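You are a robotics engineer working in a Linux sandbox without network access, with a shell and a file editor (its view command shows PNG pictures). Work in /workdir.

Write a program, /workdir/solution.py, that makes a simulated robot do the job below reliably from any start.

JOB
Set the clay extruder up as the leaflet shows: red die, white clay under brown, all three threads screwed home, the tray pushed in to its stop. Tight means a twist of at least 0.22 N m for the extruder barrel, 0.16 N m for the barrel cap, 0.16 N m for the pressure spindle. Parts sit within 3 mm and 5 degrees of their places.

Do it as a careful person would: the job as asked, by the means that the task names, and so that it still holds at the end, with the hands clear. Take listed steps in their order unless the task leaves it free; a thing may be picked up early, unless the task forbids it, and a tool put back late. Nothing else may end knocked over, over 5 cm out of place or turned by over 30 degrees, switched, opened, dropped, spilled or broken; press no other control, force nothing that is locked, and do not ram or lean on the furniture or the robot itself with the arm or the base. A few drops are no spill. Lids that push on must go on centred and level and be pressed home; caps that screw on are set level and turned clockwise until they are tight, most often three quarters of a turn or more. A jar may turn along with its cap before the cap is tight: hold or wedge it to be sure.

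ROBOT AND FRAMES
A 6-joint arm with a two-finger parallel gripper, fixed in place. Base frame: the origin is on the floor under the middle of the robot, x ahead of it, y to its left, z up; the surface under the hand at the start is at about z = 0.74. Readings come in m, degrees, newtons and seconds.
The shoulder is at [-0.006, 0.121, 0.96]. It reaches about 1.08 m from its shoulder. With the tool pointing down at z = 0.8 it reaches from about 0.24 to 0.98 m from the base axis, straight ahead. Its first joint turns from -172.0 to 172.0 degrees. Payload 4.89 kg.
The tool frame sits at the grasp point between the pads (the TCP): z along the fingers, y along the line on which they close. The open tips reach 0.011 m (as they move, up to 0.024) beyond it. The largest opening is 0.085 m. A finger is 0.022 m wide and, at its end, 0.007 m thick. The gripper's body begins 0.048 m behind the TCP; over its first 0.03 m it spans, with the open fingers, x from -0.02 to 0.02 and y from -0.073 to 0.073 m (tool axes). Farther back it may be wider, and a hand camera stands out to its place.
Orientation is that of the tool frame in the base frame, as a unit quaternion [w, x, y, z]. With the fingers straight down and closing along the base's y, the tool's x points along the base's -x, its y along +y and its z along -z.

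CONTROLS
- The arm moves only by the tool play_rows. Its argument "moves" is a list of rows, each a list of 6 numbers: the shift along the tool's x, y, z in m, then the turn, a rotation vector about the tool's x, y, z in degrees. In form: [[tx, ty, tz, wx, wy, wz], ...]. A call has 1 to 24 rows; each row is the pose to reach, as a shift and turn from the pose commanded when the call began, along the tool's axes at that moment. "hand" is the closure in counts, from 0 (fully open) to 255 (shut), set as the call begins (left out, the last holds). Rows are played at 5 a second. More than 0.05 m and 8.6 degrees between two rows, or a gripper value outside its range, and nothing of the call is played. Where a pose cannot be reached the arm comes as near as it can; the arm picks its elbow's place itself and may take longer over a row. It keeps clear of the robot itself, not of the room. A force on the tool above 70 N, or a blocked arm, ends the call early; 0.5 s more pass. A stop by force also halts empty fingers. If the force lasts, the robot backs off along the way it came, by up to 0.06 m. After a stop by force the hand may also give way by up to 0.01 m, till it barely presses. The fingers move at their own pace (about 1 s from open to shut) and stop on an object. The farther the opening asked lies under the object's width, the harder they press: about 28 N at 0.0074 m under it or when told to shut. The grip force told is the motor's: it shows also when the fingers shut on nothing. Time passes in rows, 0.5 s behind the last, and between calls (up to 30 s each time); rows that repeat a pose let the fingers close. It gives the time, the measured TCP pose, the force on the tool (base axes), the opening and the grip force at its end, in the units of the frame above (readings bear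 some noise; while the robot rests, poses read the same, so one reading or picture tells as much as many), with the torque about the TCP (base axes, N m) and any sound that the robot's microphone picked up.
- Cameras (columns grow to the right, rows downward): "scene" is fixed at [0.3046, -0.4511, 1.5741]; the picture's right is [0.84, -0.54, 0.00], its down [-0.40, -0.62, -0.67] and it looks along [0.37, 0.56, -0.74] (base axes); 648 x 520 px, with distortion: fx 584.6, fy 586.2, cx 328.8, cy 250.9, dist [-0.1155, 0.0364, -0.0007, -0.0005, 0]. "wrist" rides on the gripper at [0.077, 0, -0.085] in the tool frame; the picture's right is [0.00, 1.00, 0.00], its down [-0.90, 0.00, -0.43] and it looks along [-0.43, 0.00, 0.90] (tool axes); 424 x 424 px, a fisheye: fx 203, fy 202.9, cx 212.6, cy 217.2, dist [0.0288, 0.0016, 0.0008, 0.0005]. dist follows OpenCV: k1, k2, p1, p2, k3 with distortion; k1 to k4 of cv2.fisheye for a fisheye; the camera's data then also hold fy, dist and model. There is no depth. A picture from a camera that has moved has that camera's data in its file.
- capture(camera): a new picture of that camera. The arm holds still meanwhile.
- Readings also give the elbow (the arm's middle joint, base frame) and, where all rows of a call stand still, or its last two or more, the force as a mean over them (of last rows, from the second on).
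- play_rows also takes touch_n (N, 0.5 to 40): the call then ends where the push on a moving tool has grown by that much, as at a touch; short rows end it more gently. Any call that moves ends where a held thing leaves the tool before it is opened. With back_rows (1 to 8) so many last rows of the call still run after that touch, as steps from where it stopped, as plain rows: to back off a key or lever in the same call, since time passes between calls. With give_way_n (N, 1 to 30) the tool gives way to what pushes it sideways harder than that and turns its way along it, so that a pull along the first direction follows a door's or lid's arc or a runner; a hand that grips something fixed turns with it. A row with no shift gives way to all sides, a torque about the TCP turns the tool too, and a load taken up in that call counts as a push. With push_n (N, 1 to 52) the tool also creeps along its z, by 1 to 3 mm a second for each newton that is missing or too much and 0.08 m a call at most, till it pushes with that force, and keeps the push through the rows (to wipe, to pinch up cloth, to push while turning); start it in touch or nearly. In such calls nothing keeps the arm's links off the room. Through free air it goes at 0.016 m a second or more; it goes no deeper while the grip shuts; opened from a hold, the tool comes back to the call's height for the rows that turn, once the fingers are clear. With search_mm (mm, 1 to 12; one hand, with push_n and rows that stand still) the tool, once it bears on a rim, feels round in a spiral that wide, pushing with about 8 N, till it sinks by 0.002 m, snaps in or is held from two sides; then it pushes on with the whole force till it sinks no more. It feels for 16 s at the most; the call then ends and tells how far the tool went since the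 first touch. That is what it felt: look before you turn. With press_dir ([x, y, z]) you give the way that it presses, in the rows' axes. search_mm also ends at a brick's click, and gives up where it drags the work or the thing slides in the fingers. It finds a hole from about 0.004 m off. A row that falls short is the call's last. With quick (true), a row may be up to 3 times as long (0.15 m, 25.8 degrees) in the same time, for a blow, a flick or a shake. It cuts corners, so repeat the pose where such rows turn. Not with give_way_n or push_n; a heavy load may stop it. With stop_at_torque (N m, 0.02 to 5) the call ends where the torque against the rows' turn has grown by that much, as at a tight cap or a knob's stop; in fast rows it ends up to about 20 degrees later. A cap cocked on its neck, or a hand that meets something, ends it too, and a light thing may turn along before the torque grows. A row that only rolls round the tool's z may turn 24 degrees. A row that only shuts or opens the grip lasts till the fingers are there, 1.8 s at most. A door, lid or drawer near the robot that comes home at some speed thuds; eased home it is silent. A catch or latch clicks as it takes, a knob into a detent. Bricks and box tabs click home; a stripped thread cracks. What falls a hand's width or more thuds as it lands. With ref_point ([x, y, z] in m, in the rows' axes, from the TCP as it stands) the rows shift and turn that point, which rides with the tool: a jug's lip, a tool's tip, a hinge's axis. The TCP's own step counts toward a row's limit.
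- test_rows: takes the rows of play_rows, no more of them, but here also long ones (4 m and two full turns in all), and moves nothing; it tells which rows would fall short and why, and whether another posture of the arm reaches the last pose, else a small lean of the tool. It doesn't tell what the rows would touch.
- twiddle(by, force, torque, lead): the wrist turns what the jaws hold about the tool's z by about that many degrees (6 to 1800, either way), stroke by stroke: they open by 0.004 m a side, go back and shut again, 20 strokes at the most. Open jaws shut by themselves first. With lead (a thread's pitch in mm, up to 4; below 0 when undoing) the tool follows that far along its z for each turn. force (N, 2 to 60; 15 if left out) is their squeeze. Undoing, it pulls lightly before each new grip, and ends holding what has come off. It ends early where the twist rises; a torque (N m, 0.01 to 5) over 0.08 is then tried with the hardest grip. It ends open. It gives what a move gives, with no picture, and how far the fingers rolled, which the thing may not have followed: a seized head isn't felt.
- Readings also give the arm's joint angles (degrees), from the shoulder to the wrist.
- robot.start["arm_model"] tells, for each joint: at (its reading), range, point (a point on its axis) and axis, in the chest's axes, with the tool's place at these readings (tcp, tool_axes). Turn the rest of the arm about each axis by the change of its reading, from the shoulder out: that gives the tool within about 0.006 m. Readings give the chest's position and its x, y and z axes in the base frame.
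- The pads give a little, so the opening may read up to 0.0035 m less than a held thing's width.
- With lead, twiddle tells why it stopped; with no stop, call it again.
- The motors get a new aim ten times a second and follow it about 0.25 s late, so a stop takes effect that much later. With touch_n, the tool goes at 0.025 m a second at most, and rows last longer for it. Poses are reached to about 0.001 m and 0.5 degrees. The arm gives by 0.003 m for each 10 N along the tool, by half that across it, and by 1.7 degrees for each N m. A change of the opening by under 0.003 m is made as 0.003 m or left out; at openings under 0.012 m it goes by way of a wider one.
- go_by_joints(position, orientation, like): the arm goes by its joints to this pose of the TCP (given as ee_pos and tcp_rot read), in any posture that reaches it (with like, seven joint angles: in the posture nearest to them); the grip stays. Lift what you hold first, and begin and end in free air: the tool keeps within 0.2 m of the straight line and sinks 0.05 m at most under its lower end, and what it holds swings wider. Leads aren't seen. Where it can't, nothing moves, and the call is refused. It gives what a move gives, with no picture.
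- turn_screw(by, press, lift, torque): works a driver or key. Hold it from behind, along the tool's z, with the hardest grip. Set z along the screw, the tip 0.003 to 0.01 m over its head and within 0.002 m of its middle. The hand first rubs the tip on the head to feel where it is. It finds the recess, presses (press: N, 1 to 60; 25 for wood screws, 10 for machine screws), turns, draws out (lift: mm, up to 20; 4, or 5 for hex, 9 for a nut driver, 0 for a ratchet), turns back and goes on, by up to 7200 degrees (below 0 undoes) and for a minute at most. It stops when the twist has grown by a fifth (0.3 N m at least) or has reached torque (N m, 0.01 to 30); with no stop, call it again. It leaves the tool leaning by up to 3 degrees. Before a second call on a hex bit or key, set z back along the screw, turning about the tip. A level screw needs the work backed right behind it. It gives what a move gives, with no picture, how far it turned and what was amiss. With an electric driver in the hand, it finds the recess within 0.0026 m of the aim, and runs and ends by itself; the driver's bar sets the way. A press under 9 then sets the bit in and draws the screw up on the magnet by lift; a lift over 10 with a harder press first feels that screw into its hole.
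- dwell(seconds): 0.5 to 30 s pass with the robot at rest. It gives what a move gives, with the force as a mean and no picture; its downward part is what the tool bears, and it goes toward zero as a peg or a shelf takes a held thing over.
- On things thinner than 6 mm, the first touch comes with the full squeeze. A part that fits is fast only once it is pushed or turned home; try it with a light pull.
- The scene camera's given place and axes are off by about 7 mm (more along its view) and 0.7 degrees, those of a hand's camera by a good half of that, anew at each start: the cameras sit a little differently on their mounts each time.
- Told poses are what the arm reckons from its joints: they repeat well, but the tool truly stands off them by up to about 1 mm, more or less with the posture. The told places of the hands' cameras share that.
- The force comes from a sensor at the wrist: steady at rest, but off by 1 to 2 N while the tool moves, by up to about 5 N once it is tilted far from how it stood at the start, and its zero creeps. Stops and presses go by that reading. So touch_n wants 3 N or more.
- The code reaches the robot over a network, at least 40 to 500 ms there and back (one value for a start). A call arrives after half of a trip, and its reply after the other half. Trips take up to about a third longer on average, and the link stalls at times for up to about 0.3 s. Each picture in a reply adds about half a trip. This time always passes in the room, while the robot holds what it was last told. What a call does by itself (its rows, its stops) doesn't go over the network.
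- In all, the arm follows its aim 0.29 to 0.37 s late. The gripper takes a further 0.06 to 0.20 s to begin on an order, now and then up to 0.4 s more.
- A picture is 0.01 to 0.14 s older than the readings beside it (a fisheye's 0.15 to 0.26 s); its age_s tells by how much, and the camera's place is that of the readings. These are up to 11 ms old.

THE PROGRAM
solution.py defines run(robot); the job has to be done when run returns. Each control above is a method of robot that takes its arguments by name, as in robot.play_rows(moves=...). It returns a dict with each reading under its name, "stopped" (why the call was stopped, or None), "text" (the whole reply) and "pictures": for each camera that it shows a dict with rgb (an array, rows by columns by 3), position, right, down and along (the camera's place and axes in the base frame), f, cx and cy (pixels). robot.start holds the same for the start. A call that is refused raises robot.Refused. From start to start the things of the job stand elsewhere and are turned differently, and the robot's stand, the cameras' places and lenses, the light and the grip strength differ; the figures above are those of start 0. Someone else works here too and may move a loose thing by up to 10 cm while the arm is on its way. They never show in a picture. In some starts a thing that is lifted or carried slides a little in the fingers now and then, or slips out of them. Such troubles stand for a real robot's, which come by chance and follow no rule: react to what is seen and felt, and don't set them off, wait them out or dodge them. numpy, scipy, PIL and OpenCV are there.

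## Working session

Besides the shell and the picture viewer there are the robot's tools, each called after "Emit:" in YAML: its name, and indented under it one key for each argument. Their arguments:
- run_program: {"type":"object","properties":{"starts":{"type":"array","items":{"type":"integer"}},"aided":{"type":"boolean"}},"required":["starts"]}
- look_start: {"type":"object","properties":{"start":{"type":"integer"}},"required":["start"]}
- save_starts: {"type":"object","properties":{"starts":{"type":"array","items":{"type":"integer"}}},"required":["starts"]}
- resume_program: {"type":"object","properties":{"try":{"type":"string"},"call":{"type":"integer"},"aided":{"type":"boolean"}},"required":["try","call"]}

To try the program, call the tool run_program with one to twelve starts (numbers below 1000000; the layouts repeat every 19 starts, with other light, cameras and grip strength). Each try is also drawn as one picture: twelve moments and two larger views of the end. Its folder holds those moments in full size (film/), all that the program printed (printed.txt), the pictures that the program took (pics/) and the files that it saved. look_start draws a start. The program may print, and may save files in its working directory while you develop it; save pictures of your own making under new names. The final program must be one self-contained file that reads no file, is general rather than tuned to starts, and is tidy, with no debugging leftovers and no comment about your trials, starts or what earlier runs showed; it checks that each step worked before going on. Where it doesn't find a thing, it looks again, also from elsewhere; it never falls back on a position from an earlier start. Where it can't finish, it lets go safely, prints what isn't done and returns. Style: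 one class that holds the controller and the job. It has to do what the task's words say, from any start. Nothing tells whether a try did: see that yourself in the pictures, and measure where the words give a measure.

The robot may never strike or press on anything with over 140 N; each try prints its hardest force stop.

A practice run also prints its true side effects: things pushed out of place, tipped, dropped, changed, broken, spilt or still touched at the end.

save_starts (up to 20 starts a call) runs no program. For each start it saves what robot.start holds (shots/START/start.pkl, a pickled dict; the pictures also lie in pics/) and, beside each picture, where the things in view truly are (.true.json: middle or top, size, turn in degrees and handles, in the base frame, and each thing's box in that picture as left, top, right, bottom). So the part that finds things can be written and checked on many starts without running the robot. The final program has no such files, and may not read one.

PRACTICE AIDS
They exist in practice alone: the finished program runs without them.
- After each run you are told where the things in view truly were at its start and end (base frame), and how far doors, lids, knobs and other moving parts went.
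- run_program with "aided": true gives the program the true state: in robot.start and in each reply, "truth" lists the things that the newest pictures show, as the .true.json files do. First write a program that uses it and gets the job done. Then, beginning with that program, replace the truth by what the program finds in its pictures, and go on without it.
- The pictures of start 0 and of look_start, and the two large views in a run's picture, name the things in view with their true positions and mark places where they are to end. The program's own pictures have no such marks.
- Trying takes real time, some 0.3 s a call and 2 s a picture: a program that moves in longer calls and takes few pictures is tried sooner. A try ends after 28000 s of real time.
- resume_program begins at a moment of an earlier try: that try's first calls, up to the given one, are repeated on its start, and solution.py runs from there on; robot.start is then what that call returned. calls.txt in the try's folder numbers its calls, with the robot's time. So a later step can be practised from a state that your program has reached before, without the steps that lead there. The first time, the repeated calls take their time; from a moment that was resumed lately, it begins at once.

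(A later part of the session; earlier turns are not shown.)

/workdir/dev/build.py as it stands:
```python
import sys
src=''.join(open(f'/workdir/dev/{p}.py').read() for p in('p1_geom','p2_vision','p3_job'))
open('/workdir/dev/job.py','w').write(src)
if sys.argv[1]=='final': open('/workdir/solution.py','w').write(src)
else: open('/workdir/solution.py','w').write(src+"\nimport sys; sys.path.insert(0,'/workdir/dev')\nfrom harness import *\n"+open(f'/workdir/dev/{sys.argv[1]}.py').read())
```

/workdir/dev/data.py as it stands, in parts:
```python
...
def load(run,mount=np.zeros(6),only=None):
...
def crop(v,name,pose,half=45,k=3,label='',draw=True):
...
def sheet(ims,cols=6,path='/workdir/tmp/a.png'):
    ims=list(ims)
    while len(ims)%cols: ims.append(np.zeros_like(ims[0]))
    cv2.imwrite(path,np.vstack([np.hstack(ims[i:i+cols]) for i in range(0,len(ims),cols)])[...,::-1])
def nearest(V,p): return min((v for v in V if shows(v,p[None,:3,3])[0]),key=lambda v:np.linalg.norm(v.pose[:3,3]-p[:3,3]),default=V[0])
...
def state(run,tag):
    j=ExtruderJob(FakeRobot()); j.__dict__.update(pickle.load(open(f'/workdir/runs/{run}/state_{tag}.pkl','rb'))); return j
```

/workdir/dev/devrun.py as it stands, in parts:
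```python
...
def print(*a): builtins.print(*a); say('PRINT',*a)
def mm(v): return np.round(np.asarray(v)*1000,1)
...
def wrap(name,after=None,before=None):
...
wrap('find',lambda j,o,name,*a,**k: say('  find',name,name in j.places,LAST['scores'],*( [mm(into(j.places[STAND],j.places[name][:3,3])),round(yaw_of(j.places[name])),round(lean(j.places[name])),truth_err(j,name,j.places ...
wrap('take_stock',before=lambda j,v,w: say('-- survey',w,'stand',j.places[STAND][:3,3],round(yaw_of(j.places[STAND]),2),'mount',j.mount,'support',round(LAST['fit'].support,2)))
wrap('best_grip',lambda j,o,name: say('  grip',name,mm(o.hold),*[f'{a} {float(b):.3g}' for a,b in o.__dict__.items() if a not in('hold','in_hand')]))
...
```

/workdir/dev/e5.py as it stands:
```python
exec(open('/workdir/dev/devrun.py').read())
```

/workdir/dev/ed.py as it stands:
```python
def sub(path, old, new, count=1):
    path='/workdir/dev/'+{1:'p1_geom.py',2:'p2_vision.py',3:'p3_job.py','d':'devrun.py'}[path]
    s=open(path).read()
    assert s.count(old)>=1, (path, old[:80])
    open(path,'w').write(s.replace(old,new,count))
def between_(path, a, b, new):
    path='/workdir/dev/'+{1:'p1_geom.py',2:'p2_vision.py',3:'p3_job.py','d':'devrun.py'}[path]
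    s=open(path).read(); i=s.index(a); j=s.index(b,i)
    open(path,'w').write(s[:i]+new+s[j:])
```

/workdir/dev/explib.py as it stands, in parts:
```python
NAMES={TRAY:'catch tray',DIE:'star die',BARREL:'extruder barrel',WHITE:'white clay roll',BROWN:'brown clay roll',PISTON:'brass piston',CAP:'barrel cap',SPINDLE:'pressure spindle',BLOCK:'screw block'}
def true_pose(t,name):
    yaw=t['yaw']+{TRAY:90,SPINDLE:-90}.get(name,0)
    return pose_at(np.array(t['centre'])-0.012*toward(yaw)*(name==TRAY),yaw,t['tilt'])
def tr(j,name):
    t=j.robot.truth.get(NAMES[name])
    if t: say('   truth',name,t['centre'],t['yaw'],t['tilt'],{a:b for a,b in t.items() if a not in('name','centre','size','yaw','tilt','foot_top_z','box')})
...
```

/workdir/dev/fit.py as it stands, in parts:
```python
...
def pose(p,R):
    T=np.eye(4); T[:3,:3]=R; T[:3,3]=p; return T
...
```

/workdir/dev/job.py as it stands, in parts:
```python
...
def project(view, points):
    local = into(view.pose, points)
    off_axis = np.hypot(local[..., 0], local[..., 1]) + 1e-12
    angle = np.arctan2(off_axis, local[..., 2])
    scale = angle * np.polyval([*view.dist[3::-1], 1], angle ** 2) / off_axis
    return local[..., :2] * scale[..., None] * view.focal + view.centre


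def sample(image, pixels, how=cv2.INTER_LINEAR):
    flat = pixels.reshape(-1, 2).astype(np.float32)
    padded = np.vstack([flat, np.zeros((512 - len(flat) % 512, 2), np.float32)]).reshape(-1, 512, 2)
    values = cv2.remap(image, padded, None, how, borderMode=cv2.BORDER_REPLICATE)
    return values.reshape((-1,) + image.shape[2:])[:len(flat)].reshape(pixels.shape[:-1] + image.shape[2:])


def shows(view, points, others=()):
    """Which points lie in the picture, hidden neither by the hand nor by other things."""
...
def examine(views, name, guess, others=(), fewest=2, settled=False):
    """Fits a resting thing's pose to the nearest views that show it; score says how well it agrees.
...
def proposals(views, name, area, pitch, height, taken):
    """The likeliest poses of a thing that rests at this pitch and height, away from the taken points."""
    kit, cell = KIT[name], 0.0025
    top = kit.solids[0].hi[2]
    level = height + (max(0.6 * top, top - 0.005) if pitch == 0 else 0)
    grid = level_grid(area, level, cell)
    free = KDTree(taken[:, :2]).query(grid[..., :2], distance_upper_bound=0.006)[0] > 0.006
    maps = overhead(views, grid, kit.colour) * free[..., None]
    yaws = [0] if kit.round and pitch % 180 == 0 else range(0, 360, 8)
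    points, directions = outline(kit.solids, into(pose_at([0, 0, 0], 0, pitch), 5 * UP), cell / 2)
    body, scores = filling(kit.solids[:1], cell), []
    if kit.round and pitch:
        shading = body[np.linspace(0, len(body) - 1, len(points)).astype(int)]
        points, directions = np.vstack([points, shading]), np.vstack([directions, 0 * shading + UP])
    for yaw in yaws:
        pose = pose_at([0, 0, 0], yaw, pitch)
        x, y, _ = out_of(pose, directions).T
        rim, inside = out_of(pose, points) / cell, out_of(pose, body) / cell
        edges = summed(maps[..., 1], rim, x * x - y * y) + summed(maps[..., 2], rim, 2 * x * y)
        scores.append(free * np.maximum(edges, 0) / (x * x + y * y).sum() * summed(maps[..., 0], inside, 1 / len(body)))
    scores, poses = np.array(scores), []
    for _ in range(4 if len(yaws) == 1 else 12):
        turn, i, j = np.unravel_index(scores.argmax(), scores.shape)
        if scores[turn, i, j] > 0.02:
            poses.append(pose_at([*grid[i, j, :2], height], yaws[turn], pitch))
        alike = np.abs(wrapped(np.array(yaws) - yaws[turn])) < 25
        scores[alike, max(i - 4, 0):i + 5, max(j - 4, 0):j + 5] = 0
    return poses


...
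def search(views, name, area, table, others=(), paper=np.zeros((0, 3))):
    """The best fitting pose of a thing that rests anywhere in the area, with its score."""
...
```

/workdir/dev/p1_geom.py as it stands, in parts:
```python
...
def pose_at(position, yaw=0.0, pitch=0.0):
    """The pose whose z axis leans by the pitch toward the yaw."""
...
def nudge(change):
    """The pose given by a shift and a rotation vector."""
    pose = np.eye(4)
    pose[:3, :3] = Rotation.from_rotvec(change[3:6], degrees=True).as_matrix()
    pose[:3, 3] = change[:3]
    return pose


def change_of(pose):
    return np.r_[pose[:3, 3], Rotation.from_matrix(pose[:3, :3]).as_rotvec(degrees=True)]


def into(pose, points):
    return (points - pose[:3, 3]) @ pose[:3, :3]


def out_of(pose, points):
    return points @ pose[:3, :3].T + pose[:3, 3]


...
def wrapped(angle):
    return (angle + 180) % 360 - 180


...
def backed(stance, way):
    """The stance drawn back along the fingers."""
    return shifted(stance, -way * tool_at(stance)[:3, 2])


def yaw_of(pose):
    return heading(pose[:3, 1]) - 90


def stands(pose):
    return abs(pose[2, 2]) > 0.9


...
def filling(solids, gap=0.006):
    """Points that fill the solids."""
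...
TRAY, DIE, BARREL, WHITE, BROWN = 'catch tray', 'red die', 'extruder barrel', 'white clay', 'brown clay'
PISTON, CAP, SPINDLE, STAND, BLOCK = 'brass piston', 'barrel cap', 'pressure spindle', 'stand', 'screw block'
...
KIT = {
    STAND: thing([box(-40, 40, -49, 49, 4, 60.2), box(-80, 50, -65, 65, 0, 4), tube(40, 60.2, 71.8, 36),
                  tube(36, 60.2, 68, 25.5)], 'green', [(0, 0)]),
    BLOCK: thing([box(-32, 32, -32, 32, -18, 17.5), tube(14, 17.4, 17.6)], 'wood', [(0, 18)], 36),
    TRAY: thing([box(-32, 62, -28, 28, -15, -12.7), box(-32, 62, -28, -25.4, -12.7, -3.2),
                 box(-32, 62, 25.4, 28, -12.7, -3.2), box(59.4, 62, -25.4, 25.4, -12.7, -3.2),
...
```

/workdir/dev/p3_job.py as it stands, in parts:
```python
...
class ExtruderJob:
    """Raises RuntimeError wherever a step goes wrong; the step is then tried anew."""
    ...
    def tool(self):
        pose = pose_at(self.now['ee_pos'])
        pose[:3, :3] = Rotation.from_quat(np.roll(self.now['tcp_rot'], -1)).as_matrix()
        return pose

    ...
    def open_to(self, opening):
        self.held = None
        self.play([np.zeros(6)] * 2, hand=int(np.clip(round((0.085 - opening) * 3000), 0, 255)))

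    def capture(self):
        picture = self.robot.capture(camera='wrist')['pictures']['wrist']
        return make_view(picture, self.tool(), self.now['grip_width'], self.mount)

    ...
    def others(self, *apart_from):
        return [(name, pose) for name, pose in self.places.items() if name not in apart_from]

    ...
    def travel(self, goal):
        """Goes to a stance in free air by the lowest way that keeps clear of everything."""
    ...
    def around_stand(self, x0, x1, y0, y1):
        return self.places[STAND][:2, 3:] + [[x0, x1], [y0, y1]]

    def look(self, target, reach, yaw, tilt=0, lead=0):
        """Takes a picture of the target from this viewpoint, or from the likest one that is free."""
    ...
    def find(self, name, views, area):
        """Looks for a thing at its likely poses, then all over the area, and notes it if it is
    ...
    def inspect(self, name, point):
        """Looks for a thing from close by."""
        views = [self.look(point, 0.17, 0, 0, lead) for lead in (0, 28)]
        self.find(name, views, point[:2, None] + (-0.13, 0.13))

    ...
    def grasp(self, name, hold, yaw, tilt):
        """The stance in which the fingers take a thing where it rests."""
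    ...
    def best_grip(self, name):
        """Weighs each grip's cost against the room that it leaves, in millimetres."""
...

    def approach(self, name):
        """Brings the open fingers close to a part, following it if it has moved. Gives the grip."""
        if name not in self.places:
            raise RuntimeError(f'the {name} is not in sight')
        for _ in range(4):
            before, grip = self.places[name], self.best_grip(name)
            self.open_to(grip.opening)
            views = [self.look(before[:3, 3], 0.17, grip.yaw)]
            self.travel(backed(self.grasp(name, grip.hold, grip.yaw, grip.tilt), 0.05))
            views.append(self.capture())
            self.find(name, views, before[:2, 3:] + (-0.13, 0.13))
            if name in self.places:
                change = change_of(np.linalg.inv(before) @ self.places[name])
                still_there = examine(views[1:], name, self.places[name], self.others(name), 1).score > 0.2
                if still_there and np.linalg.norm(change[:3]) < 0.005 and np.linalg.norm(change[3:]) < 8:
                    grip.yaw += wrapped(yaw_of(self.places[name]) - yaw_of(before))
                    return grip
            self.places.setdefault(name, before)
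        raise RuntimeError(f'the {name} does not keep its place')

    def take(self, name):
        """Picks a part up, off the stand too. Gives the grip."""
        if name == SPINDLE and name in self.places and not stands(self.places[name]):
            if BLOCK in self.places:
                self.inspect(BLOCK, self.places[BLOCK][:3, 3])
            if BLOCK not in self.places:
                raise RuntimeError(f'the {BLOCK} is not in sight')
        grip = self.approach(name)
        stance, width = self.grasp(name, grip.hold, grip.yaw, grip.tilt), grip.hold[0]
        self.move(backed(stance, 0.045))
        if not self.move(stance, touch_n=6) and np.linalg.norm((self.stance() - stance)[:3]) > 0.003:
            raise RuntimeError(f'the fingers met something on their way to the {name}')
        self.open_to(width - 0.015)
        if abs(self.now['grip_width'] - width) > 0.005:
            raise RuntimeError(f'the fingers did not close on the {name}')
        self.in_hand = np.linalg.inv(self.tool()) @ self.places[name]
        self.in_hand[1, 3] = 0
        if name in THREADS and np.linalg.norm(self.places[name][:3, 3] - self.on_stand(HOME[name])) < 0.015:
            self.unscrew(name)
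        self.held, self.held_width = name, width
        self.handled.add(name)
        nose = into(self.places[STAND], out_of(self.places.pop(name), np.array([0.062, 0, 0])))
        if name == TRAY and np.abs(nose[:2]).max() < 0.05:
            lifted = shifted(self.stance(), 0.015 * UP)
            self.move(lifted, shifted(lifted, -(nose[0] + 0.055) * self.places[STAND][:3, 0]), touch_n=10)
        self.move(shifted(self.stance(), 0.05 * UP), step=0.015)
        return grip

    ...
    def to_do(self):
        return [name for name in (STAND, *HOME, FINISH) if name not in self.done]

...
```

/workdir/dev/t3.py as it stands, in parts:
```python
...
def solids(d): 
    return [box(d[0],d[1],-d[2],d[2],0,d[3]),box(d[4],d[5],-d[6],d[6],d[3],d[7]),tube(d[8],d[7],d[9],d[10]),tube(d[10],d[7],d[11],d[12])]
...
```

View /workdir/tmp/a.png

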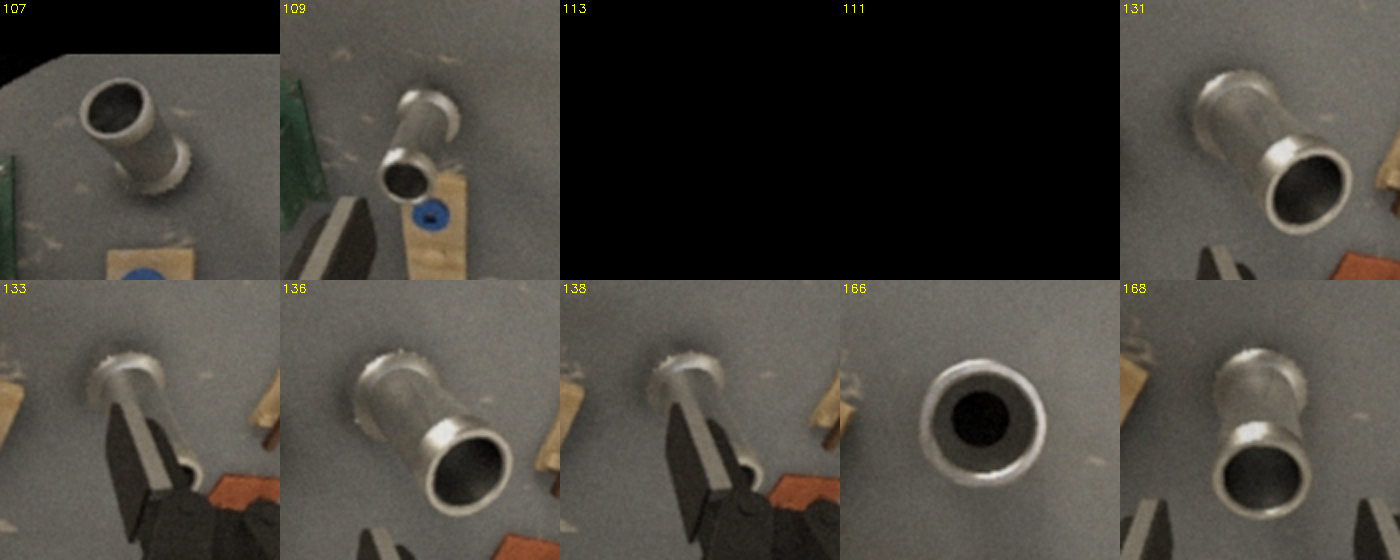

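```bash
cd /workdir; export OMP_NUM_THREADS=1; cat > dev/t31.py <<'E'
from data import *
j=state('023_start42','extruderbar')
for ns in ([99,101,103,105,107,109],[118,120,122,124,126,128],[153,155,157,159,161,163]):
    V,T=load('023_start42',j.mount,ns)
    P=true_pose(T['extruder barrel'],BARREL); others=j.others(BARREL)
    taken = np.vstack([j.paper] + [out_of(pose, filling(KIT[other].solids[:1 if other == STAND else None])) for other, pose in others])
    area=j.around_stand(-0.3,0.3,-0.46,0.44)
    for g in proposals(V,BARREL,area,0,j.table+0.05,taken): print((g[:3,3]-P[:3,3])*1000, round(examine(V,BARREL,g,others).score,2))
    print('lying',sorted([round(float(examine(V,BARREL,g,others).score),2) for g in proposals(V,BARREL,area,95,j.table+0.022,taken)]))
E
python3 dev/t31.py
```

```text
[33.9   18.374 -0.073] 0.16
[-41.1    18.374  -0.073] 0.18
[ 251.4   -396.626   -0.073] 0.24
[258.9     5.874  -0.073] 0.22
lying [0.15, 0.18, 0.18, 0.21, 0.21, 0.22, 0.22, 0.22, 0.22, 0.23, 0.25, 0.28]
[23.9   38.374 -0.073] 0.18
[ -43.6   -199.126   -0.073] 0.16
[-3.6   -1.626 -0.073] 0.6
[228.9    28.374  -0.073] 0.12
lying [0.15, 0.16, 0.17, 0.18, 0.19, 0.2, 0.22, 0.23, 0.25, 0.26, 0.26, 0.26]
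[-2.6   -3.126 -0.073] 0.57
[ 2.4   31.874 -0.073] 0.2
[  92.4   -235.626   -0.073] 0.15
[  94.9   -250.626   -0.073] 0.18
lying [0.16, 0.19, 0.21, 0.21, 0.22, 0.23, 0.24, 0.26, 0.26, 0.26, 0.28, 0.32]
```

```bash
cd /workdir/dev; export OMP_NUM_THREADS=1; python3 - <<'E'
from ed import *
sub(2,'''    body, scores = filling(kit.solids[:1], cell), []
    if kit.round and pitch:
''','''    body, scores = filling(kit.solids[:1], cell), []
    if not pitch:
        near_top = points[:, 2] > top - 0.07
        points, directions = points[near_top], directions[near_top]
        body = body[np.hypot(body[:, 0], body[:, 1]) >= kit.solids[0].bore]
    elif kit.round:
''')
E
python3 build.py e5; cd ..; python3 dev/t31.py
```

```text
[ 1.4   -1.626 -0.073] 0.58
[ 246.4   -176.626   -0.073] 0.2
[ 173.9   -246.626   -0.073] 0.15
[  63.9   -361.626   -0.073] 0.22
lying [0.15, 0.18, 0.18, 0.21, 0.21, 0.22, 0.22, 0.22, 0.22, 0.23, 0.25, 0.28]
[ 1.4    3.374 -0.073] 0.59
[ 141.4   -149.126   -0.073] 0.18
[ 166.4   -264.126   -0.073] 0.18
[ 238.9   -191.626   -0.073] 0.16
lying [0.15, 0.16, 0.17, 0.18, 0.19, 0.2, 0.22, 0.23, 0.25, 0.26, 0.26, 0.26]
[-0.1   -0.626 -0.073] 0.57
[ 119.9   -365.626   -0.073] 0.17
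[  29.9   -578.126   -0.073] 0.21
[  94.9   -250.626   -0.073] 0.18
lying [0.16, 0.19, 0.21, 0.21, 0.22, 0.23, 0.24, 0.26, 0.26, 0.26, 0.28, 0.32]
```

```bash
cd /workdir/dev; export OMP_NUM_THREADS=1; python3 - <<'E'
from ed import *
between_(3,"    def approach(self, name):","    def take(self, name):",'''    def approach(self, name):
        """Brings the open fingers close to a part, following it if it has moved. Gives the grip."""
        for _ in range(4):
            if name not in self.places:
                raise RuntimeError(f'the {name} is not in sight')
            before, grip = self.places[name], self.best_grip(name)
            self.open_to(grip.opening)
            views = [self.look(before[:3, 3], 0.17, grip.yaw)]
            self.travel(backed(self.grasp(name, grip.hold, grip.yaw, grip.tilt), 0.05))
            views.append(self.capture())
            self.find(name, views, before[:2, 3:] + (-0.13, 0.13))
            if name not in self.places:
                self.places[name] = before
                self.inspect(name, before[:3, 3])
                continue
            change = change_of(np.linalg.inv(before) @ self.places[name])
            still_there = examine(views[1:], name, self.places[name], self.others(name), 1).score > 0.2
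            if still_there and np.linalg.norm(change[:3]) < 0.005 and np.linalg.norm(change[3:]) < 8:
                grip.yaw += wrapped(yaw_of(self.places[name]) - yaw_of(before))
                return grip
        raise RuntimeError(f'the {name} does not keep its place')

''')
E
cat > e6.py <<'E'
# stress test: parts are let fall at random moments of their carry
exec(open('/workdir/dev/devrun.py').read())
import random
_play=ExtruderJob.play
DROPS={}
ONLY=[DIE,WHITE,BROWN,PISTON,CAP,SPINDLE,BARREL,TRAY]
RATE={DIE:.035,WHITE:.03,BROWN:.02,PISTON:.035,CAP:.045,SPINDLE:.012,BARREL:.012,TRAY:.012}
def play(j,rows,**o):
    name=j.held
    if name and name not in DROPS and len(DROPS)<4 and np.any(rows) and len(rows)>2 and not o and random.random()<RATE[name]*len(rows):
        DROPS[name]=1; k=random.randint(1,len(rows)-1); w=j.held_width
        _play(j,rows[:k])
        rest=[change_of(np.linalg.inv(nudge(rows[k-1]))@nudge(r)) for r in rows[k:k+3]]
        j.held=None; say('PRINT forced drop',name,mm(into(j.places[STAND],(j.tool()@j.in_hand)[:3,3])))
        _play(j,rest,hand=int(round((0.085-w-0.012)*3000))); j.open_to(w-0.015)
        raise RuntimeError('let fall on purpose')
    return _play(j,rows,**o)
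ExtruderJob.play=play
def after_stock(j,o,*a):
    name=j.to_do()[0]; t=j.robot.truth.get(NAMES.get(name))
    if t and name in DROPS: say('PRINT   truly',name,mm(into(j.places[STAND],np.array(t['centre']))),'tilt',t['tilt'],'found',name in j.places)
wrap('take_stock',after_stock)
E
python3 build.py e6; cd ..
```

```text
(no output)
```

Emit:
run_program:
  starts: [43,44,46,53,45,47]
  aided: true

```text
start 43: the program ran to its end; ended at 372 s after 162 calls; force stops 0; side effects: none; picture: runs/024_start43/film.png
truly, at the start (base frame, m): star die middle [0.688, 0.121, 0.762], turned -85.0 degrees; white clay roll middle [0.758, -0.012, 0.754], turned 69.0 degrees; brown clay roll middle [0.708, -0.028, 0.754], turned -46.0 degrees; brass piston middle [0.693, -0.146, 0.748], turned -60.0 degrees; catch tray middle [0.443, 0.025, 0.755], turned -127.0 degrees; extruder barrel middle [0.765, 0.222, 0.762], turned 4.0 degrees; barrel cap middle [0.75, -0.34, 0.75], turned -130.0 degrees; pressure spindle middle [0.599, -0.163, 0.761], turned -45.0 degrees; roof beam middle [0.582, 0.327, 0.759], turned 0.0 degrees; roof beam middle [0.582, 0.365, 0.759], turned 0.0 degrees; square die middle [0.625, 0.115, 0.762], turned -85.0 degrees; ribbed drying board middle [0.582, 0.365, 0.747], turned -90.0 degrees; roof beam middle [0.582, 0.403, 0.759], turned 0.0 degrees; die board middle [0.688, 0.121, 0.749], turned -85.0 degrees; flat roof middle [0.705, 0.365, 0.75], turned -90.0 degrees; coil die middle [0.752, 0.128, 0.762], turned -85.0 degrees
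truly, at the end (base frame, m): star die middle [0.591, -0.064, 0.813], turned -107.0 degrees; white clay roll middle [0.758, -0.012, 0.754], turned 69.0 degrees; brown clay roll middle [0.708, -0.028, 0.754], turned -46.0 degrees; brass piston middle [0.693, -0.146, 0.748], turned -60.0 degrees; catch tray middle [0.604, -0.076, 0.76], turned -90.0 degrees; extruder barrel middle [0.765, 0.222, 0.762], turned 4.0 degrees; barrel cap middle [0.75, -0.34, 0.75], turned -130.0 degrees; pressure spindle middle [0.599, -0.163, 0.761], turned -45.0 degrees; square die middle [0.625, 0.115, 0.762], turned -85.0 degrees; die board middle [0.688, 0.121, 0.749], turned -85.0 degrees; screw block middle [0.76, -0.245, 0.758], turned -90.0 degrees; coil die middle [0.752, 0.128, 0.762], turned -85.0 degrees; extruder leaflet middle [0.934, -0.075, 0.873], turned -90.0 degrees; roof beam middle [0.582, 0.327, 0.759], turned 0.0 degrees
Trouble with the red die: let fall on purpose
Trouble with the red die: the red die is not in sight
Trouble with the red die: the red die is not in sight
Trouble with the red die: the red die is not in sight
Trouble with the red die: the red die is not in sight
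Trouble with the red die: the red die is not in sight
Not done: red die, extruder barrel, white clay, brown clay, brass piston, barrel cap, pressure spindle, last check

start 44: the program ran to its end; ended at 1026 s after 348 calls; force stops 0; side effects: none; picture: runs/024_start44/film.png
truly, at the start (base frame, m): star die middle [0.732, 0.235, 0.762], turned -95.0 degrees; white clay roll middle [0.607, -0.148, 0.754], turned -105.0 degrees; brown clay roll middle [0.499, 0.055, 0.754], turned -125.0 degrees; brass piston middle [0.723, -0.014, 0.748], turned 45.0 degrees; catch tray middle [0.558, 0.313, 0.755], turned 115.0 degrees; extruder barrel middle [0.828, 0.396, 0.762], turned 156.0 degrees; barrel cap middle [0.8, 0.097, 0.75], turned 175.0 degrees; pressure spindle middle [0.583, 0.118, 0.766], turned 133.0 degrees; square die middle [0.668, 0.241, 0.762], turned -95.0 degrees; screw block middle [0.81, -0.095, 0.758], turned -90.0 degrees; die board middle [0.732, 0.235, 0.749], turned -95.0 degrees
truly, at the end (base frame, m): catch tray middle [0.654, 0.076, 0.76], turned -90.0 degrees; extruder barrel middle [0.665, 0.075, 0.853], turned 10.0 degrees; barrel cap middle [0.665, 0.075, 0.901], turned -80.0 degrees; pressure spindle middle [0.665, 0.075, 0.927], turned -123.0 degrees; square die middle [0.668, 0.241, 0.762], turned -95.0 degrees; die board middle [0.732, 0.235, 0.749], turned -95.0 degrees
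Trouble with the red die: let fall on purpose
Trouble with the extruder barrel: let fall on purpose
Trouble with the brass piston: let fall on purpose
Trouble with the barrel cap: let fall on purpose
The extruder is set up.

start 46: the program ran to its end; ended at 1020 s after 347 calls; force stops 0; side effects: none; picture: runs/024_start46/film.png
truly, at the start (base frame, m): star die middle [0.587, 0.213, 0.762], turned -111.0 degrees; white clay roll middle [0.644, -0.191, 0.754], turned -111.0 degrees; brown clay roll middle [0.637, -0.103, 0.754], turned -108.0 degrees; brass piston middle [0.524, -0.044, 0.748], turned 128.0 degrees; catch tray middle [0.781, -0.003, 0.755], turned 14.0 degrees; extruder barrel middle [0.756, 0.295, 0.762], turned -139.0 degrees; barrel cap middle [0.725, -0.289, 0.75], turned -113.0 degrees; pressure spindle middle [0.598, -0.269, 0.761], turned 60.0 degrees
truly, at the end (base frame, m): catch tray middle [0.654, 0.026, 0.76], turned -90.0 degrees; extruder barrel middle [0.665, 0.025, 0.853], turned -101.0 degrees; barrel cap middle [0.665, 0.025, 0.901], turned -6.0 degrees; pressure spindle middle [0.665, 0.025, 0.927], turned 180.0 degrees; square die middle [0.528, 0.236, 0.762], turned -111.0 degrees; die board middle [0.587, 0.213, 0.749], turned -111.0 degrees; coil die middle [0.647, 0.191, 0.762], turned -111.0 degrees
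Trouble with the extruder barrel: let fall on purpose
Trouble with the white clay: let fall on purpose
Trouble with the brown clay: let fall on purpose
Trouble with the barrel cap: let fall on purpose
The extruder is set up.

start 53: the program ran to its end; ended at 930 s after 341 calls; force stops 0; side effects: none; picture: runs/024_start53/film.png
truly, at the start (base frame, m): star die middle [0.676, 0.249, 0.762], turned -86.0 degrees; white clay roll middle [0.558, -0.03, 0.754], turned -41.0 degrees; brown clay roll middle [0.707, 0.07, 0.754], turned 98.0 degrees; brass piston middle [0.546, -0.093, 0.748], turned -69.0 degrees; catch tray middle [0.63, 0.391, 0.755], turned 63.0 degrees; extruder barrel middle [0.76, 0.403, 0.762], turned 1.0 degrees; barrel cap middle [0.578, -0.176, 0.75], turned 105.0 degrees; pressure spindle middle [0.553, 0.176, 0.761], turned -48.0 degrees; screw block middle [0.76, -0.095, 0.758], turned -90.0 degrees; square die middle [0.612, 0.245, 0.762], turned -86.0 degrees; die board middle [0.676, 0.249, 0.749], turned -86.0 degrees; extruder leaflet middle [0.922, 0.061, 0.873], turned -95.0 degrees; coil die middle [0.74, 0.253, 0.762], turned -86.0 degrees
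truly, at the end (base frame, m): catch tray middle [0.604, 0.075, 0.76], turned -90.0 degrees; extruder barrel middle [0.615, 0.075, 0.853], turned -12.0 degrees; barrel cap middle [0.615, 0.075, 0.901], turned -117.0 degrees; pressure spindle middle [0.615, 0.075, 0.927], turned 124.0 degrees; square die middle [0.612, 0.245, 0.762], turned -86.0 degrees; die board middle [0.676, 0.249, 0.749], turned -86.0 degrees
Trouble with the catch tray: let fall on purpose
Trouble with the red die: let fall on purpose
Trouble with the white clay: let fall on purpose
Trouble with the brown clay: let fall on purpose
The extruder is set up.

start 45: the program ran to its end; ended at 645 s after 282 calls; force stops 0; side effects: none; picture: runs/024_start45/film.png
truly, at the start (base frame, m): star die middle [0.574, 0.119, 0.762], turned -95.0 degrees; white clay roll middle [0.419, -0.077, 0.754], turned -22.0 degrees; brown clay roll middle [0.77, -0.13, 0.754], turned -84.0 degrees; brass piston middle [0.655, -0.178, 0.748], turned -130.0 degrees; catch tray middle [0.755, 0.191, 0.755], turned -136.0 degrees; extruder barrel middle [0.746, -0.008, 0.762], turned 32.0 degrees; barrel cap middle [0.629, -0.294, 0.75], turned 96.0 degrees; pressure spindle middle [0.493, -0.031, 0.755], turned 28.0 degrees; square die middle [0.51, 0.125, 0.762], turned -95.0 degrees; coil die middle [0.637, 0.114, 0.762], turned -95.0 degrees; die board middle [0.574, 0.119, 0.749], turned -95.0 degrees
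truly, at the end (base frame, m): star die middle [0.615, -0.075, 0.813], turned -108.0 degrees; white clay roll middle [0.405, -0.087, 0.754], turned 13.0 degrees; brown clay roll middle [0.77, -0.13, 0.754], turned -84.0 degrees; brass piston middle [0.655, -0.178, 0.748], turned -130.0 degrees; catch tray middle [0.604, -0.075, 0.76], turned -90.0 degrees; extruder barrel middle [0.301, 0.144, 0.762], turned -31.0 degrees; barrel cap middle [0.629, -0.294, 0.75], turned 96.0 degrees; pressure spindle middle [0.76, -0.244, 0.782], turned 60.0 degrees; screw block middle [0.76, -0.245, 0.758], turned -90.0 degrees; extruder leaflet middle [0.938, -0.056, 0.873], turned -89.0 degrees
Trouble with the extruder barrel: let fall on purpose
Trouble with the extruder barrel: the extruder barrel does not keep its place
Trouble with the extruder barrel: the fingers did not close on the extruder barrel
Trouble with the extruder barrel: the extruder barrel is not in sight
Trouble with the extruder barrel: no room to take the extruder barrel
Trouble with the extruder barrel: no room to take the extruder barrel
Not done: extruder barrel, white clay, brown clay, brass piston, barrel cap, pressure spindle, last check

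start 47: the program ran to its end; ended at 913 s after 323 calls; force stops 0; side effects: none; picture: runs/024_start47/film.png
truly, at the start (base frame, m): star die middle [0.795, 0.3, 0.762], turned -100.0 degrees; white clay roll middle [0.703, -0.194, 0.754], turned -82.0 degrees; brown clay roll middle [0.577, 0.144, 0.754], turned 8.0 degrees; brass piston middle [0.6, 0.0, 0.748], turned -84.0 degrees; catch tray middle [0.812, 0.454, 0.755], turned -87.0 degrees; extruder barrel middle [0.854, 0.133, 0.762], turned 92.0 degrees; barrel cap middle [0.625, -0.137, 0.75], turned 51.0 degrees; pressure spindle middle [0.723, -0.031, 0.761], turned 64.0 degrees; screw block middle [0.86, -0.045, 0.758], turned -90.0 degrees
truly, at the end (base frame, m): catch tray middle [0.704, 0.126, 0.76], turned -90.0 degrees; extruder barrel middle [0.715, 0.125, 0.853], turned 165.0 degrees; barrel cap middle [0.715, 0.125, 0.901], turned -168.0 degrees; pressure spindle middle [0.715, 0.125, 0.927], turned -177.0 degrees; square die middle [0.732, 0.311, 0.762], turned -100.0 degrees; die board middle [0.795, 0.3, 0.749], turned -100.0 degrees
Trouble with the white clay: let fall on purpose
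Trouble with the brown clay: let fall on purpose
Trouble with the barrel cap: let fall on purpose
The extruder is set up.
```

```bash
cd /workdir; for d in runs/024_*; do echo "## $d"; grep -E "^PRINT (forced|  truly)" $d/log.txt | uniq | cut -c7-; done; grep -n "" runs/024_start45/log.txt | sed -n '/forced/,$p' | grep -E "barrel|survey|still" | cut -c1-170
```

```text
## runs/024_start43
forced drop red die [-33.1  18.5  95.7]
  truly red die [-24.7  10.4  73.1] tilt 34 found False
## runs/024_start44
forced drop red die [ 66.6 159.7  72.5]
  truly red die [ 69.3 158.7  22.6] tilt 0 found True
forced drop extruder barrel [ 79.7 270.4  79.4]
  truly extruder barrel [ 81.  269.8  50.6] tilt 0 found True
forced drop brass piston [-88.7 -77.3 130.2]
  truly brass piston [-113.2  -70.7    8.6] tilt 0 found True
forced drop barrel cap [127.5  21.  180.4]
  truly barrel cap [127.6  21.9  10.6] tilt 0 found True
## runs/024_start45
forced drop extruder barrel [-69.    8.2 149.2]
  truly extruder barrel [-313.6  218.4   22.3] tilt 95 found True
  truly extruder barrel [-313.6  218.4   22.3] tilt 95 found False
  truly extruder barrel [-313.6  218.4   22.3] tilt 95 found True
## runs/024_start46
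forced drop extruder barrel [-123.    13.8  145.6]
  truly extruder barrel [-194.2   -2.1   21.8] tilt 95 found True
forced drop white clay [ -22.2 -216.2   39.5]
  truly white clay [ -21.  -220.7   13.8] tilt 0 found True
forced drop brown clay [ -28.8 -127.4   26.6]
  truly brown clay [ -27.7 -127.7   13.8] tilt 0 found True
forced drop barrel cap [  58.7 -315.1   59.5]
  truly barrel cap [  59.6 -315.     9.8] tilt 0 found True
## runs/024_start47
forced drop white clay [ -79.3 -264.1   81.1]
  truly white clay [ -95.8 -346.    13.2] tilt 90 found True
forced drop brown clay [-120.6   22.4  154.6]
  truly brown clay [-122.1   63.    14.2] tilt 180 found True
forced drop barrel cap [-156.2 -285.1   34.2]
  truly barrel cap [-156.8 -286.    10.2] tilt 0 found True
## runs/024_start53
forced drop catch tray [-126.5   -0.2   50.2]
  truly catch tray [-114.6    3.1   18.1] tilt 3 found True
forced drop red die [-163.    38.4   85.4]
  truly red die [-159.6   38.2    4.1] tilt 0 found True
forced drop white clay [-104.3  -63.7  118.4]
  truly white clay [-120.9 -153.9   13.1] tilt 90 found True
forced drop brown clay [91.7 -4.7 39.3]
  truly brown clay [91.4 -5.2 14.1] tilt 0 found True
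183:PRINT forced drop extruder barrel [-69.    8.2 149.2]
186:PRINT Trouble with the extruder barrel: let fall on purpose
202:-- survey 0.0 stand [ 0.6143 -0.0748  0.7397] -0.08 mount [ 0.0012 -0.0001 -0.0034 -0.4651 -0.0244  0.2796] support 0.71
207:  find barrel cap True [0.68] [  14.2 -219.5   10. ] 0 0 err [-0.8 -0.3 -0.3] ang 0
209:  find extruder barrel False [0.21, 0.25, 0.24]
214:  find extruder barrel True [0.0, 0.37, 0.24] [104.  -24.2  22. ] 0 95 err [ 417.3 -243.2   -0.3] ang 31
215:PRINT   truly extruder barrel [-313.6  218.4   22.3] tilt 95 found True
216:===== extruder barrel
218:-- take extruder barrel
219:  grip extruder barrel [36.  5.] yaw -0.12 tilt 0 opening 0.058 upright 0 ready 0 cost 16.1
225:  find extruder barrel True [0.3, 0.0, 0.32, 0.28] [ 94.7 -25.1  20.7] 0 91 err [ 408.  -244.1   -1.6] ang 31
226:  still 0.3
227:  grip extruder barrel [36.  5.] yaw -0.0797 tilt -30 opening 0.058 upright 1 ready 0 cost 14.2
233:  find extruder barrel True [0.34, 0.0, 0.21, 0.22] [ 89.2 -31.7  14.7] 0 101 err [ 402.5 -250.7   -7.6] ang 31
234:  still 0.61
235:  grip extruder barrel [36.  5.] yaw 0.106 tilt 0 opening 0.058 upright 0 ready 0 cost 16.1
241:  find extruder barrel True [0.51] [ 88.2 -14.5  11.8] -1 101 err [ 401.5 -233.4  -10.5] ang 31
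242:  still 0.23
243:  grip extruder barrel [36.  5.] yaw -0.664 tilt 0 opening 0.058 upright 0 ready 0 cost 16.1
249:  find extruder barrel True [0.5, 0.0, 0.27, 0.27] [ 88.3 -28.4  11.3] 0 100 err [ 401.6 -247.3  -11. ] ang 31
250:  still 0.3
251:PRINT Trouble with the extruder barrel: the extruder barrel does not keep its place
267:-- survey 0.06 stand [ 0.6143 -0.0748  0.7397] -0.08 mount [ 0.0012 -0.0001 -0.0034 -0.4651 -0.0244  0.2796] support 0.31
272:  find barrel cap True [0.62] [  14.1 -219.4   10. ] 0 0 err [-0.8 -0.3 -0.3] ang 0
274:  find extruder barrel True [0.28, 0.23, 0.24, 0.15] [ 77.1 -20.2  11.1] 4 97 err [ 390.4 -239.1  -11.2] ang 35
275:PRINT   truly extruder barrel [-313.6  218.4   22.3] tilt 95 found True
276:===== extruder barrel
278:-- take extruder barrel
279:  grip extruder barrel [36.  5.] yaw 3.76 tilt 0 opening 0.058 upright 0 ready 0 cost 16.1
285:  find extruder barrel True [0.41, 0.0, 0.29, 0.26] [75.8 -2.8  8.6] 0 100 err [ 389.1 -221.7  -13.7] ang 31
286:  still 0.21
287:  grip extruder barrel [36.  5.] yaw -0.152 tilt 0 opening 0.058 upright 0 ready 0 cost 16.1
293:  find extruder barrel True [0.47, 0.0, 0.28, 0.29] [86.3 -3.9  4.8] 1 97 err [ 399.7 -222.9  -17.5] ang 32
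294:  still 0.09
295:  grip extruder barrel [36.  5.] yaw 0.798 tilt 0 opening 0.058 upright 0 ready 0 cost 16.1
301:  find extruder barrel True [0.52] [86.6 -2.7  5.4] 0 100 err [ 400.  -221.6  -17. ] ang 32
302:  still 0.17
303:  grip extruder barrel [36.  5.] yaw 0.478 tilt 0 opening 0.058 upright 0 ready 0 cost 16.1
309:  find extruder barrel True [0.51] [87.2 -2.8  6.3] 0 100 err [ 400.6 -221.7  -16. ] ang 31
310:  still 0.21
314:PRINT Trouble with the extruder barrel: the fingers did not close on the extruder barrel
330:-- survey 0.12 stand [ 0.6143 -0.0748  0.7397] -0.08 mount [ 0.0012 -0.0001 -0.0034 -0.4651 -0.0244  0.2796] support 0.22
335:  find barrel cap True [0.66] [  14.1 -219.2   10. ] 0 0 err [-0.9 -0.  -0.3] ang 0
337:  find extruder barrel False [0.23, 0.15, 0.24, 0.2]
342:  find extruder barrel False [0.0, 0.24, 0.28]
343:PRINT   truly extruder barrel [-313.6  218.4   22.3] tilt 95 found False
344:===== extruder barrel
346:-- take extruder barrel
347:PRINT Trouble with the extruder barrel: the extruder barrel is not in sight
363:-- survey 0.0 stand [ 0.6143 -0.0748  0.7397] -0.08 mount [ 0.0012 -0.0001 -0.0034 -0.4651 -0.0244  0.2796] support 0.25
368:  find barrel cap True [0.66] [  14.3 -219.6   10. ] 0 0 err [-0.7 -0.5 -0.3] ang 0
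370:  find extruder barrel False [0.22, 0.24, 0.25]
375:  find extruder barrel True [0.0, 0.41, 0.32] [ 180.2 -118.2   22. ] -180 95 err [ 493.4 -337.3   -0.3] ang 147
376:PRINT   truly extruder barrel [-313.6  218.4   22.3] tilt 95 found True
377:===== extruder barrel
379:-- take extruder barrel
380:  grip extruder barrel [ 36. -16.] yaw 0.0314 tilt 0 opening 0.058 upright 0 ready 0 cost 18.1
386:  find extruder barrel True [0.34, 0.0, 0.4, 0.33] [121.9 -84.3  22. ] 89 95 err [ 435.1 -303.3   -0.3] ang 119
387:  still 0.27
388:  grip extruder barrel [ 36. -16.] yaw -91.3 tilt 0 opening 0.058 upright 0 ready 0 cost 18.8
394:  find extruder barrel True [0.21, 0.0, 0.36, 0.3] [203.5  29.2  22. ] -87 95 err [ 516.8 -189.9   -0.3] ang 56
395:  still 0.36
396:PRINT Trouble with the extruder barrel: no room to take the extruder barrel
412:-- survey 0.06 stand [ 0.6143 -0.0748  0.7397] -0.08 mount [ 0.0012 -0.0001 -0.0034 -0.4651 -0.0244  0.2796] support 0.36
417:  find barrel cap True [0.6] [  14.1 -219.2   10. ] 0 0 err [-0.9 -0.  -0.3] ang 0
419:  find extruder barrel False [0.24, 0.23, 0.24, 0.16]
424:  find extruder barrel True [0.0, 0.39, 0.29] [ 136.3 -264.8   22. ] -86 95 err [ 449.2 -483.8   -0.3] ang 55
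425:PRINT   truly extruder barrel [-313.6  218.4   22.3] tilt 95 found True
426:===== extruder barrel
428:-- take extruder barrel
429:  grip extruder barrel [36.  5.] yaw -86.2 tilt -38 opening 0.058 upright 1 ready 0 cost 14.3
435:  find extruder barrel True [0.26, 0.0, 0.37, 0.32] [ 200.5 -186.3   22. ] -87 95 err [ 513.5 -405.4   -0.3] ang 56
436:  still 0.36
437:PRINT Trouble with the extruder barrel: no room to take the extruder barrel
439:PRINT Not done: extruder barrel, white clay, brown clay, brass piston, barrel cap, pressure spindle, last check
```

```bash
cd /workdir; python3 - <<'E'
import glob,re
n=0
for d in sorted(glob.glob('runs/0[12]*/log.txt')):
    L=open(d).read().split('\n'); t0=None
    if not any('Traceback' in l or 'is set up' in l or 'Not done' in l for l in L): continue
    if '024_' in d: continue
    n+=1
    for i,l in enumerate(L):
        m=re.search(r" t ([\d.]+) \[([^]]*)\]",l)
        if m and "'hand'" in l: t0=float(m[1]); p0=m[2]
        if 'left the tool' in l:
            nxt=[x for x in L[i:i+4] if x.startswith('PRINT')]
            print(d[5:-8],'dt',round(float(m[1])-t0,1),'from',p0,'at',m[2],nxt[0][23:45] if nxt else '')
print(n,'runs')
E
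```

```text
017_start1 dt 1.6 from 0.4981, 0.0261, 0.7707 at 0.4973, 0.0268, 0.8193 atch tray slipped out 
018_start1 dt 1.6 from 0.6006, -0.1102, 0.7647 at 0.6, -0.1101, 0.8139 arrel cap slipped out 
020_start4 dt 3.4 from 0.5022, 0.0708, 0.762 at 0.525, 0.0727, 0.8044 catch tray: the catch 
021_start11 dt 10.4 from 0.5962, 0.1759, 0.7633 at 0.59, 0.0275, 0.7982 catch tray: the catch 
021_start11 dt 1.8 from 0.5673, 0.0256, 0.7641 at 0.5674, 0.0251, 0.8134 catch tray: the catch 
021_start11 dt 1.7 from 0.7465, -0.1693, 0.7678 at 0.7469, -0.1694, 0.8175 pressure spindle: the 
021_start7 dt 2.0 from 0.7477, 0.199, 0.7627 at 0.7476, 0.1989, 0.8123 catch tray: the catch 
022_start11 dt 6.9 from 0.596, 0.1761, 0.7627 at 0.4513, 0.055, 0.8032 catch tray: the catch 
022_start11 dt 3.5 from 0.6158, 0.2663, 0.8328 at 0.5737, 0.1866, 0.895 extruder barrel: the e
022_start16 dt 3.8 from 0.7091, 0.1406, 0.7832 at 0.5357, 0.0626, 0.8434 red die: the red die s
023_start38 dt 1.6 from 0.8087, -0.1517, 0.8175 at 0.8083, -0.1518, 0.8672 pressure spindle: the 
023_start42 dt 4.3 from 0.7747, 0.3457, 0.8329 at 0.542, 0.1954, 0.8987 extruder barrel: the e
30 runs
```

```bash
cd /workdir; python3 - <<'E'
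import glob,re,collections,numpy as np
S=collections.defaultdict(list)
for d in sorted(glob.glob('runs/02[1-4]*/log.txt')):
    ctx=''
    for l in open(d):
        if l.startswith('-- survey'): ctx='survey'
        if l.startswith('-- take'): ctx='near'
        m=re.match(r'  find (\w+ \w+) True \[([^]]*)\] \[[^]]*\] \S+ (\S+) err \[([^]]*)\]',l)
        if m:
            e=max(abs(float(x)) for x in m[4].split()); s=max(float(x) for x in m[2].split(','))
            S[m[1],'lie' if 30<float(m[3])<150 else 'std',ctx,e<8].append(s)
for k in sorted(S): print(k,len(S[k]),np.percentile(S[k],[0,10,50,100]).round(2))
E
```

```text
('barrel cap', 'std', 'near', True) 26 [0.53 0.62 0.66 0.73]
('barrel cap', 'std', 'survey', True) 59 [0.39 0.6  0.67 0.74]
('brass piston', 'std', 'near', True) 23 [0.64 0.7  0.73 0.96]
('brass piston', 'std', 'survey', True) 56 [0.39 0.64 0.74 0.92]
('brown clay', 'std', 'near', True) 28 [0.73 0.84 0.92 1.  ]
('brown clay', 'std', 'survey', True) 55 [0.42 0.76 0.83 0.95]
('catch tray', 'std', 'near', True) 32 [0.41 0.46 0.54 0.63]
('catch tray', 'std', 'survey', False) 1 [0.42 0.42 0.42 0.42]
('catch tray', 'std', 'survey', True) 27 [0.39 0.42 0.55 0.68]
('extruder barrel', 'lie', 'near', False) 11 [0.32 0.34 0.41 0.52]
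('extruder barrel', 'lie', 'near', True) 36 [0.5  0.52 0.62 0.77]
('extruder barrel', 'lie', 'survey', False) 5 [0.28 0.32 0.39 0.46]
('extruder barrel', 'lie', 'survey', True) 39 [0.4  0.51 0.63 0.73]
('extruder barrel', 'std', 'near', True) 34 [0.32 0.33 0.38 0.44]
('extruder barrel', 'std', 'survey', True) 3 [0.51 0.52 0.57 0.59]
('pressure spindle', 'lie', 'near', True) 27 [0.4  0.46 0.54 0.74]
('pressure spindle', 'lie', 'survey', True) 52 [0.33 0.39 0.5  0.63]
('pressure spindle', 'std', 'near', True) 26 [0.47 0.56 0.78 0.93]
('pressure spindle', 'std', 'survey', True) 7 [0.76 0.76 0.81 0.86]
('red die', 'std', 'near', True) 27 [0.59 0.74 0.8  0.87]
('red die', 'std', 'survey', True) 33 [0.38 0.74 0.82 0.88]
('screw block', 'std', 'near', True) 26 [0.75 0.85 0.89 0.92]
('screw block', 'std', 'survey', False) 1 [0.43 0.43 0.43 0.43]
('screw block', 'std', 'survey', True) 64 [0.44 0.56 0.78 0.86]
('white clay', 'lie', 'near', True) 2 [0.41 0.42 0.48 0.54]
('white clay', 'lie', 'survey', True) 2 [0.53 0.53 0.55 0.56]
('white clay', 'std', 'near', True) 23 [0.57 0.68 0.8  0.86]
('white clay', 'std', 'survey', True) 47 [0.37 0.43 0.53 0.68]
```

```bash
cd /workdir; export OMP_NUM_THREADS=1; cat > dev/t32.py <<'E'
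from data import *
import re
# collect (views, pose, true?) of barrel findings from logs
out=[]
for d in sorted(glob.glob('/workdir/runs/02[1-4]*')):
    run=d.split('/')[-1]
    try: j=state(run,'catchtra')
    except Exception: continue
    caps=[];ctx=6
    for l in open(d+'/log.txt'):
        m=re.match(r'(\d+) capture',l)
        if m: caps.append(int(m[1])); fresh=True
        if l.startswith('-- survey'): ctx=6; base=len(caps)
        m=re.match(r'  find extruder barrel True \[([^]]*)\] \[([^]]*)\] (\S+) (\S+) err \[([^]]*)\]',l)
        if m:
            ns=caps[-6:] if len(caps)==base else caps[-2:]
            e=max(abs(float(x)) for x in m[5].split()); s=max(float(x) for x in m[1].split(','))
            P=pose_at(out_of(j.places[STAND],np.array(m[2].split(),float)/1000),float(m[3]),float(m[4]))
            out.append((run,ns,P,e<8,s,j.mount,j.table))
pickle.dump(out,open('/workdir/tmp/barrels.pkl','wb')); print(len(out))
ims=[]
gh=[o for o in out if not o[3]]; tr=[o for o in out if o[3]]
for run,ns,P,ok,s,mount,_ in gh[::2]+tr[::16]:
    V,T=load(run,mount,ns); ims.append(crop(nearest(V,P),BARREL,P,80,1,f'{ok} {s}'))
sheet([cv2.resize(i,None,fx=1.5,fy=1.5) for i in ims],5)
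E
python3 dev/t32.py
```

```text
128
```

View /workdir/tmp/a.png

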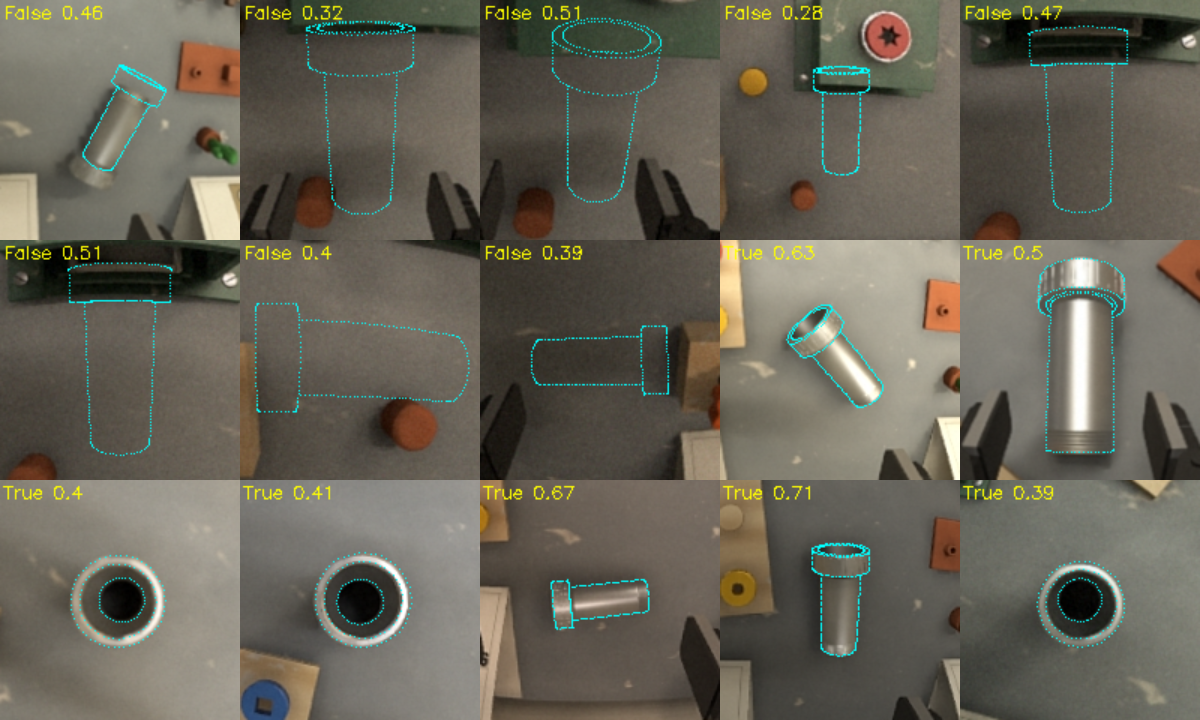

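```bash
cd /workdir; export OMP_NUM_THREADS=1; cat > dev/t33.py <<'E'
from data import *
out=pickle.load(open('/workdir/tmp/barrels.pkl','rb'))
kit=KIT[BARREL]; middle=(kit.solids[0].lo+kit.solids[0].hi)/2; body=filling(kit.solids[:1],0.004)-middle
R={}
for run,ns,P,ok,s,mount,_ in out:
    V,T=load(run,mount,ns)
    V=sorted((v for v in V if shows(v,P[None,:3,3])[0]),key=lambda v:np.linalg.norm(v.pose[:3,3]-P[:3,3]))[:4]
    pts=out_of(P,middle+0.8*body); f=[]
    for v in V:
        b=sample(v.tint,project(v,pts[shows(v,pts)]))[:,0]
        f.append(np.subtract(*np.percentile(b,[85,15])))
    R.setdefault((ok,stands(P),len(ns)),[]).append((np.mean(f),np.min(f)))
for k in sorted(R): print(k,len(R[k]),'mean',np.percentile(np.array(R[k])[:,0],[0,10,50,90,100]),'min',np.percentile(np.array(R[k])[:,1],[0,10,50,90,100]))
E
python3 dev/t33.py
```

```text
(False, np.False_, 2) 14 mean [0.104 0.115 0.156 0.212 0.24 ] min [0.081 0.085 0.133 0.186 0.212]
(False, np.False_, 6) 2 mean [0.176 0.205 0.319 0.434 0.463] min [0.101 0.111 0.152 0.194 0.204]
(True, np.False_, 2) 47 mean [0.202 0.389 0.608 0.831 0.977] min [0.132 0.183 0.46  0.666 0.891]
(True, np.False_, 6) 28 mean [0.258 0.377 0.513 0.665 0.886] min [0.102 0.165 0.259 0.546 0.801]
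(True, np.True_, 2) 34 mean [1.097 1.3   1.431 1.597 1.608] min [0.661 0.924 1.129 1.325 1.409]
(True, np.True_, 6) 3 mean [0.334 0.368 0.505 0.654 0.691] min [0.115 0.129 0.184 0.195 0.198]
```

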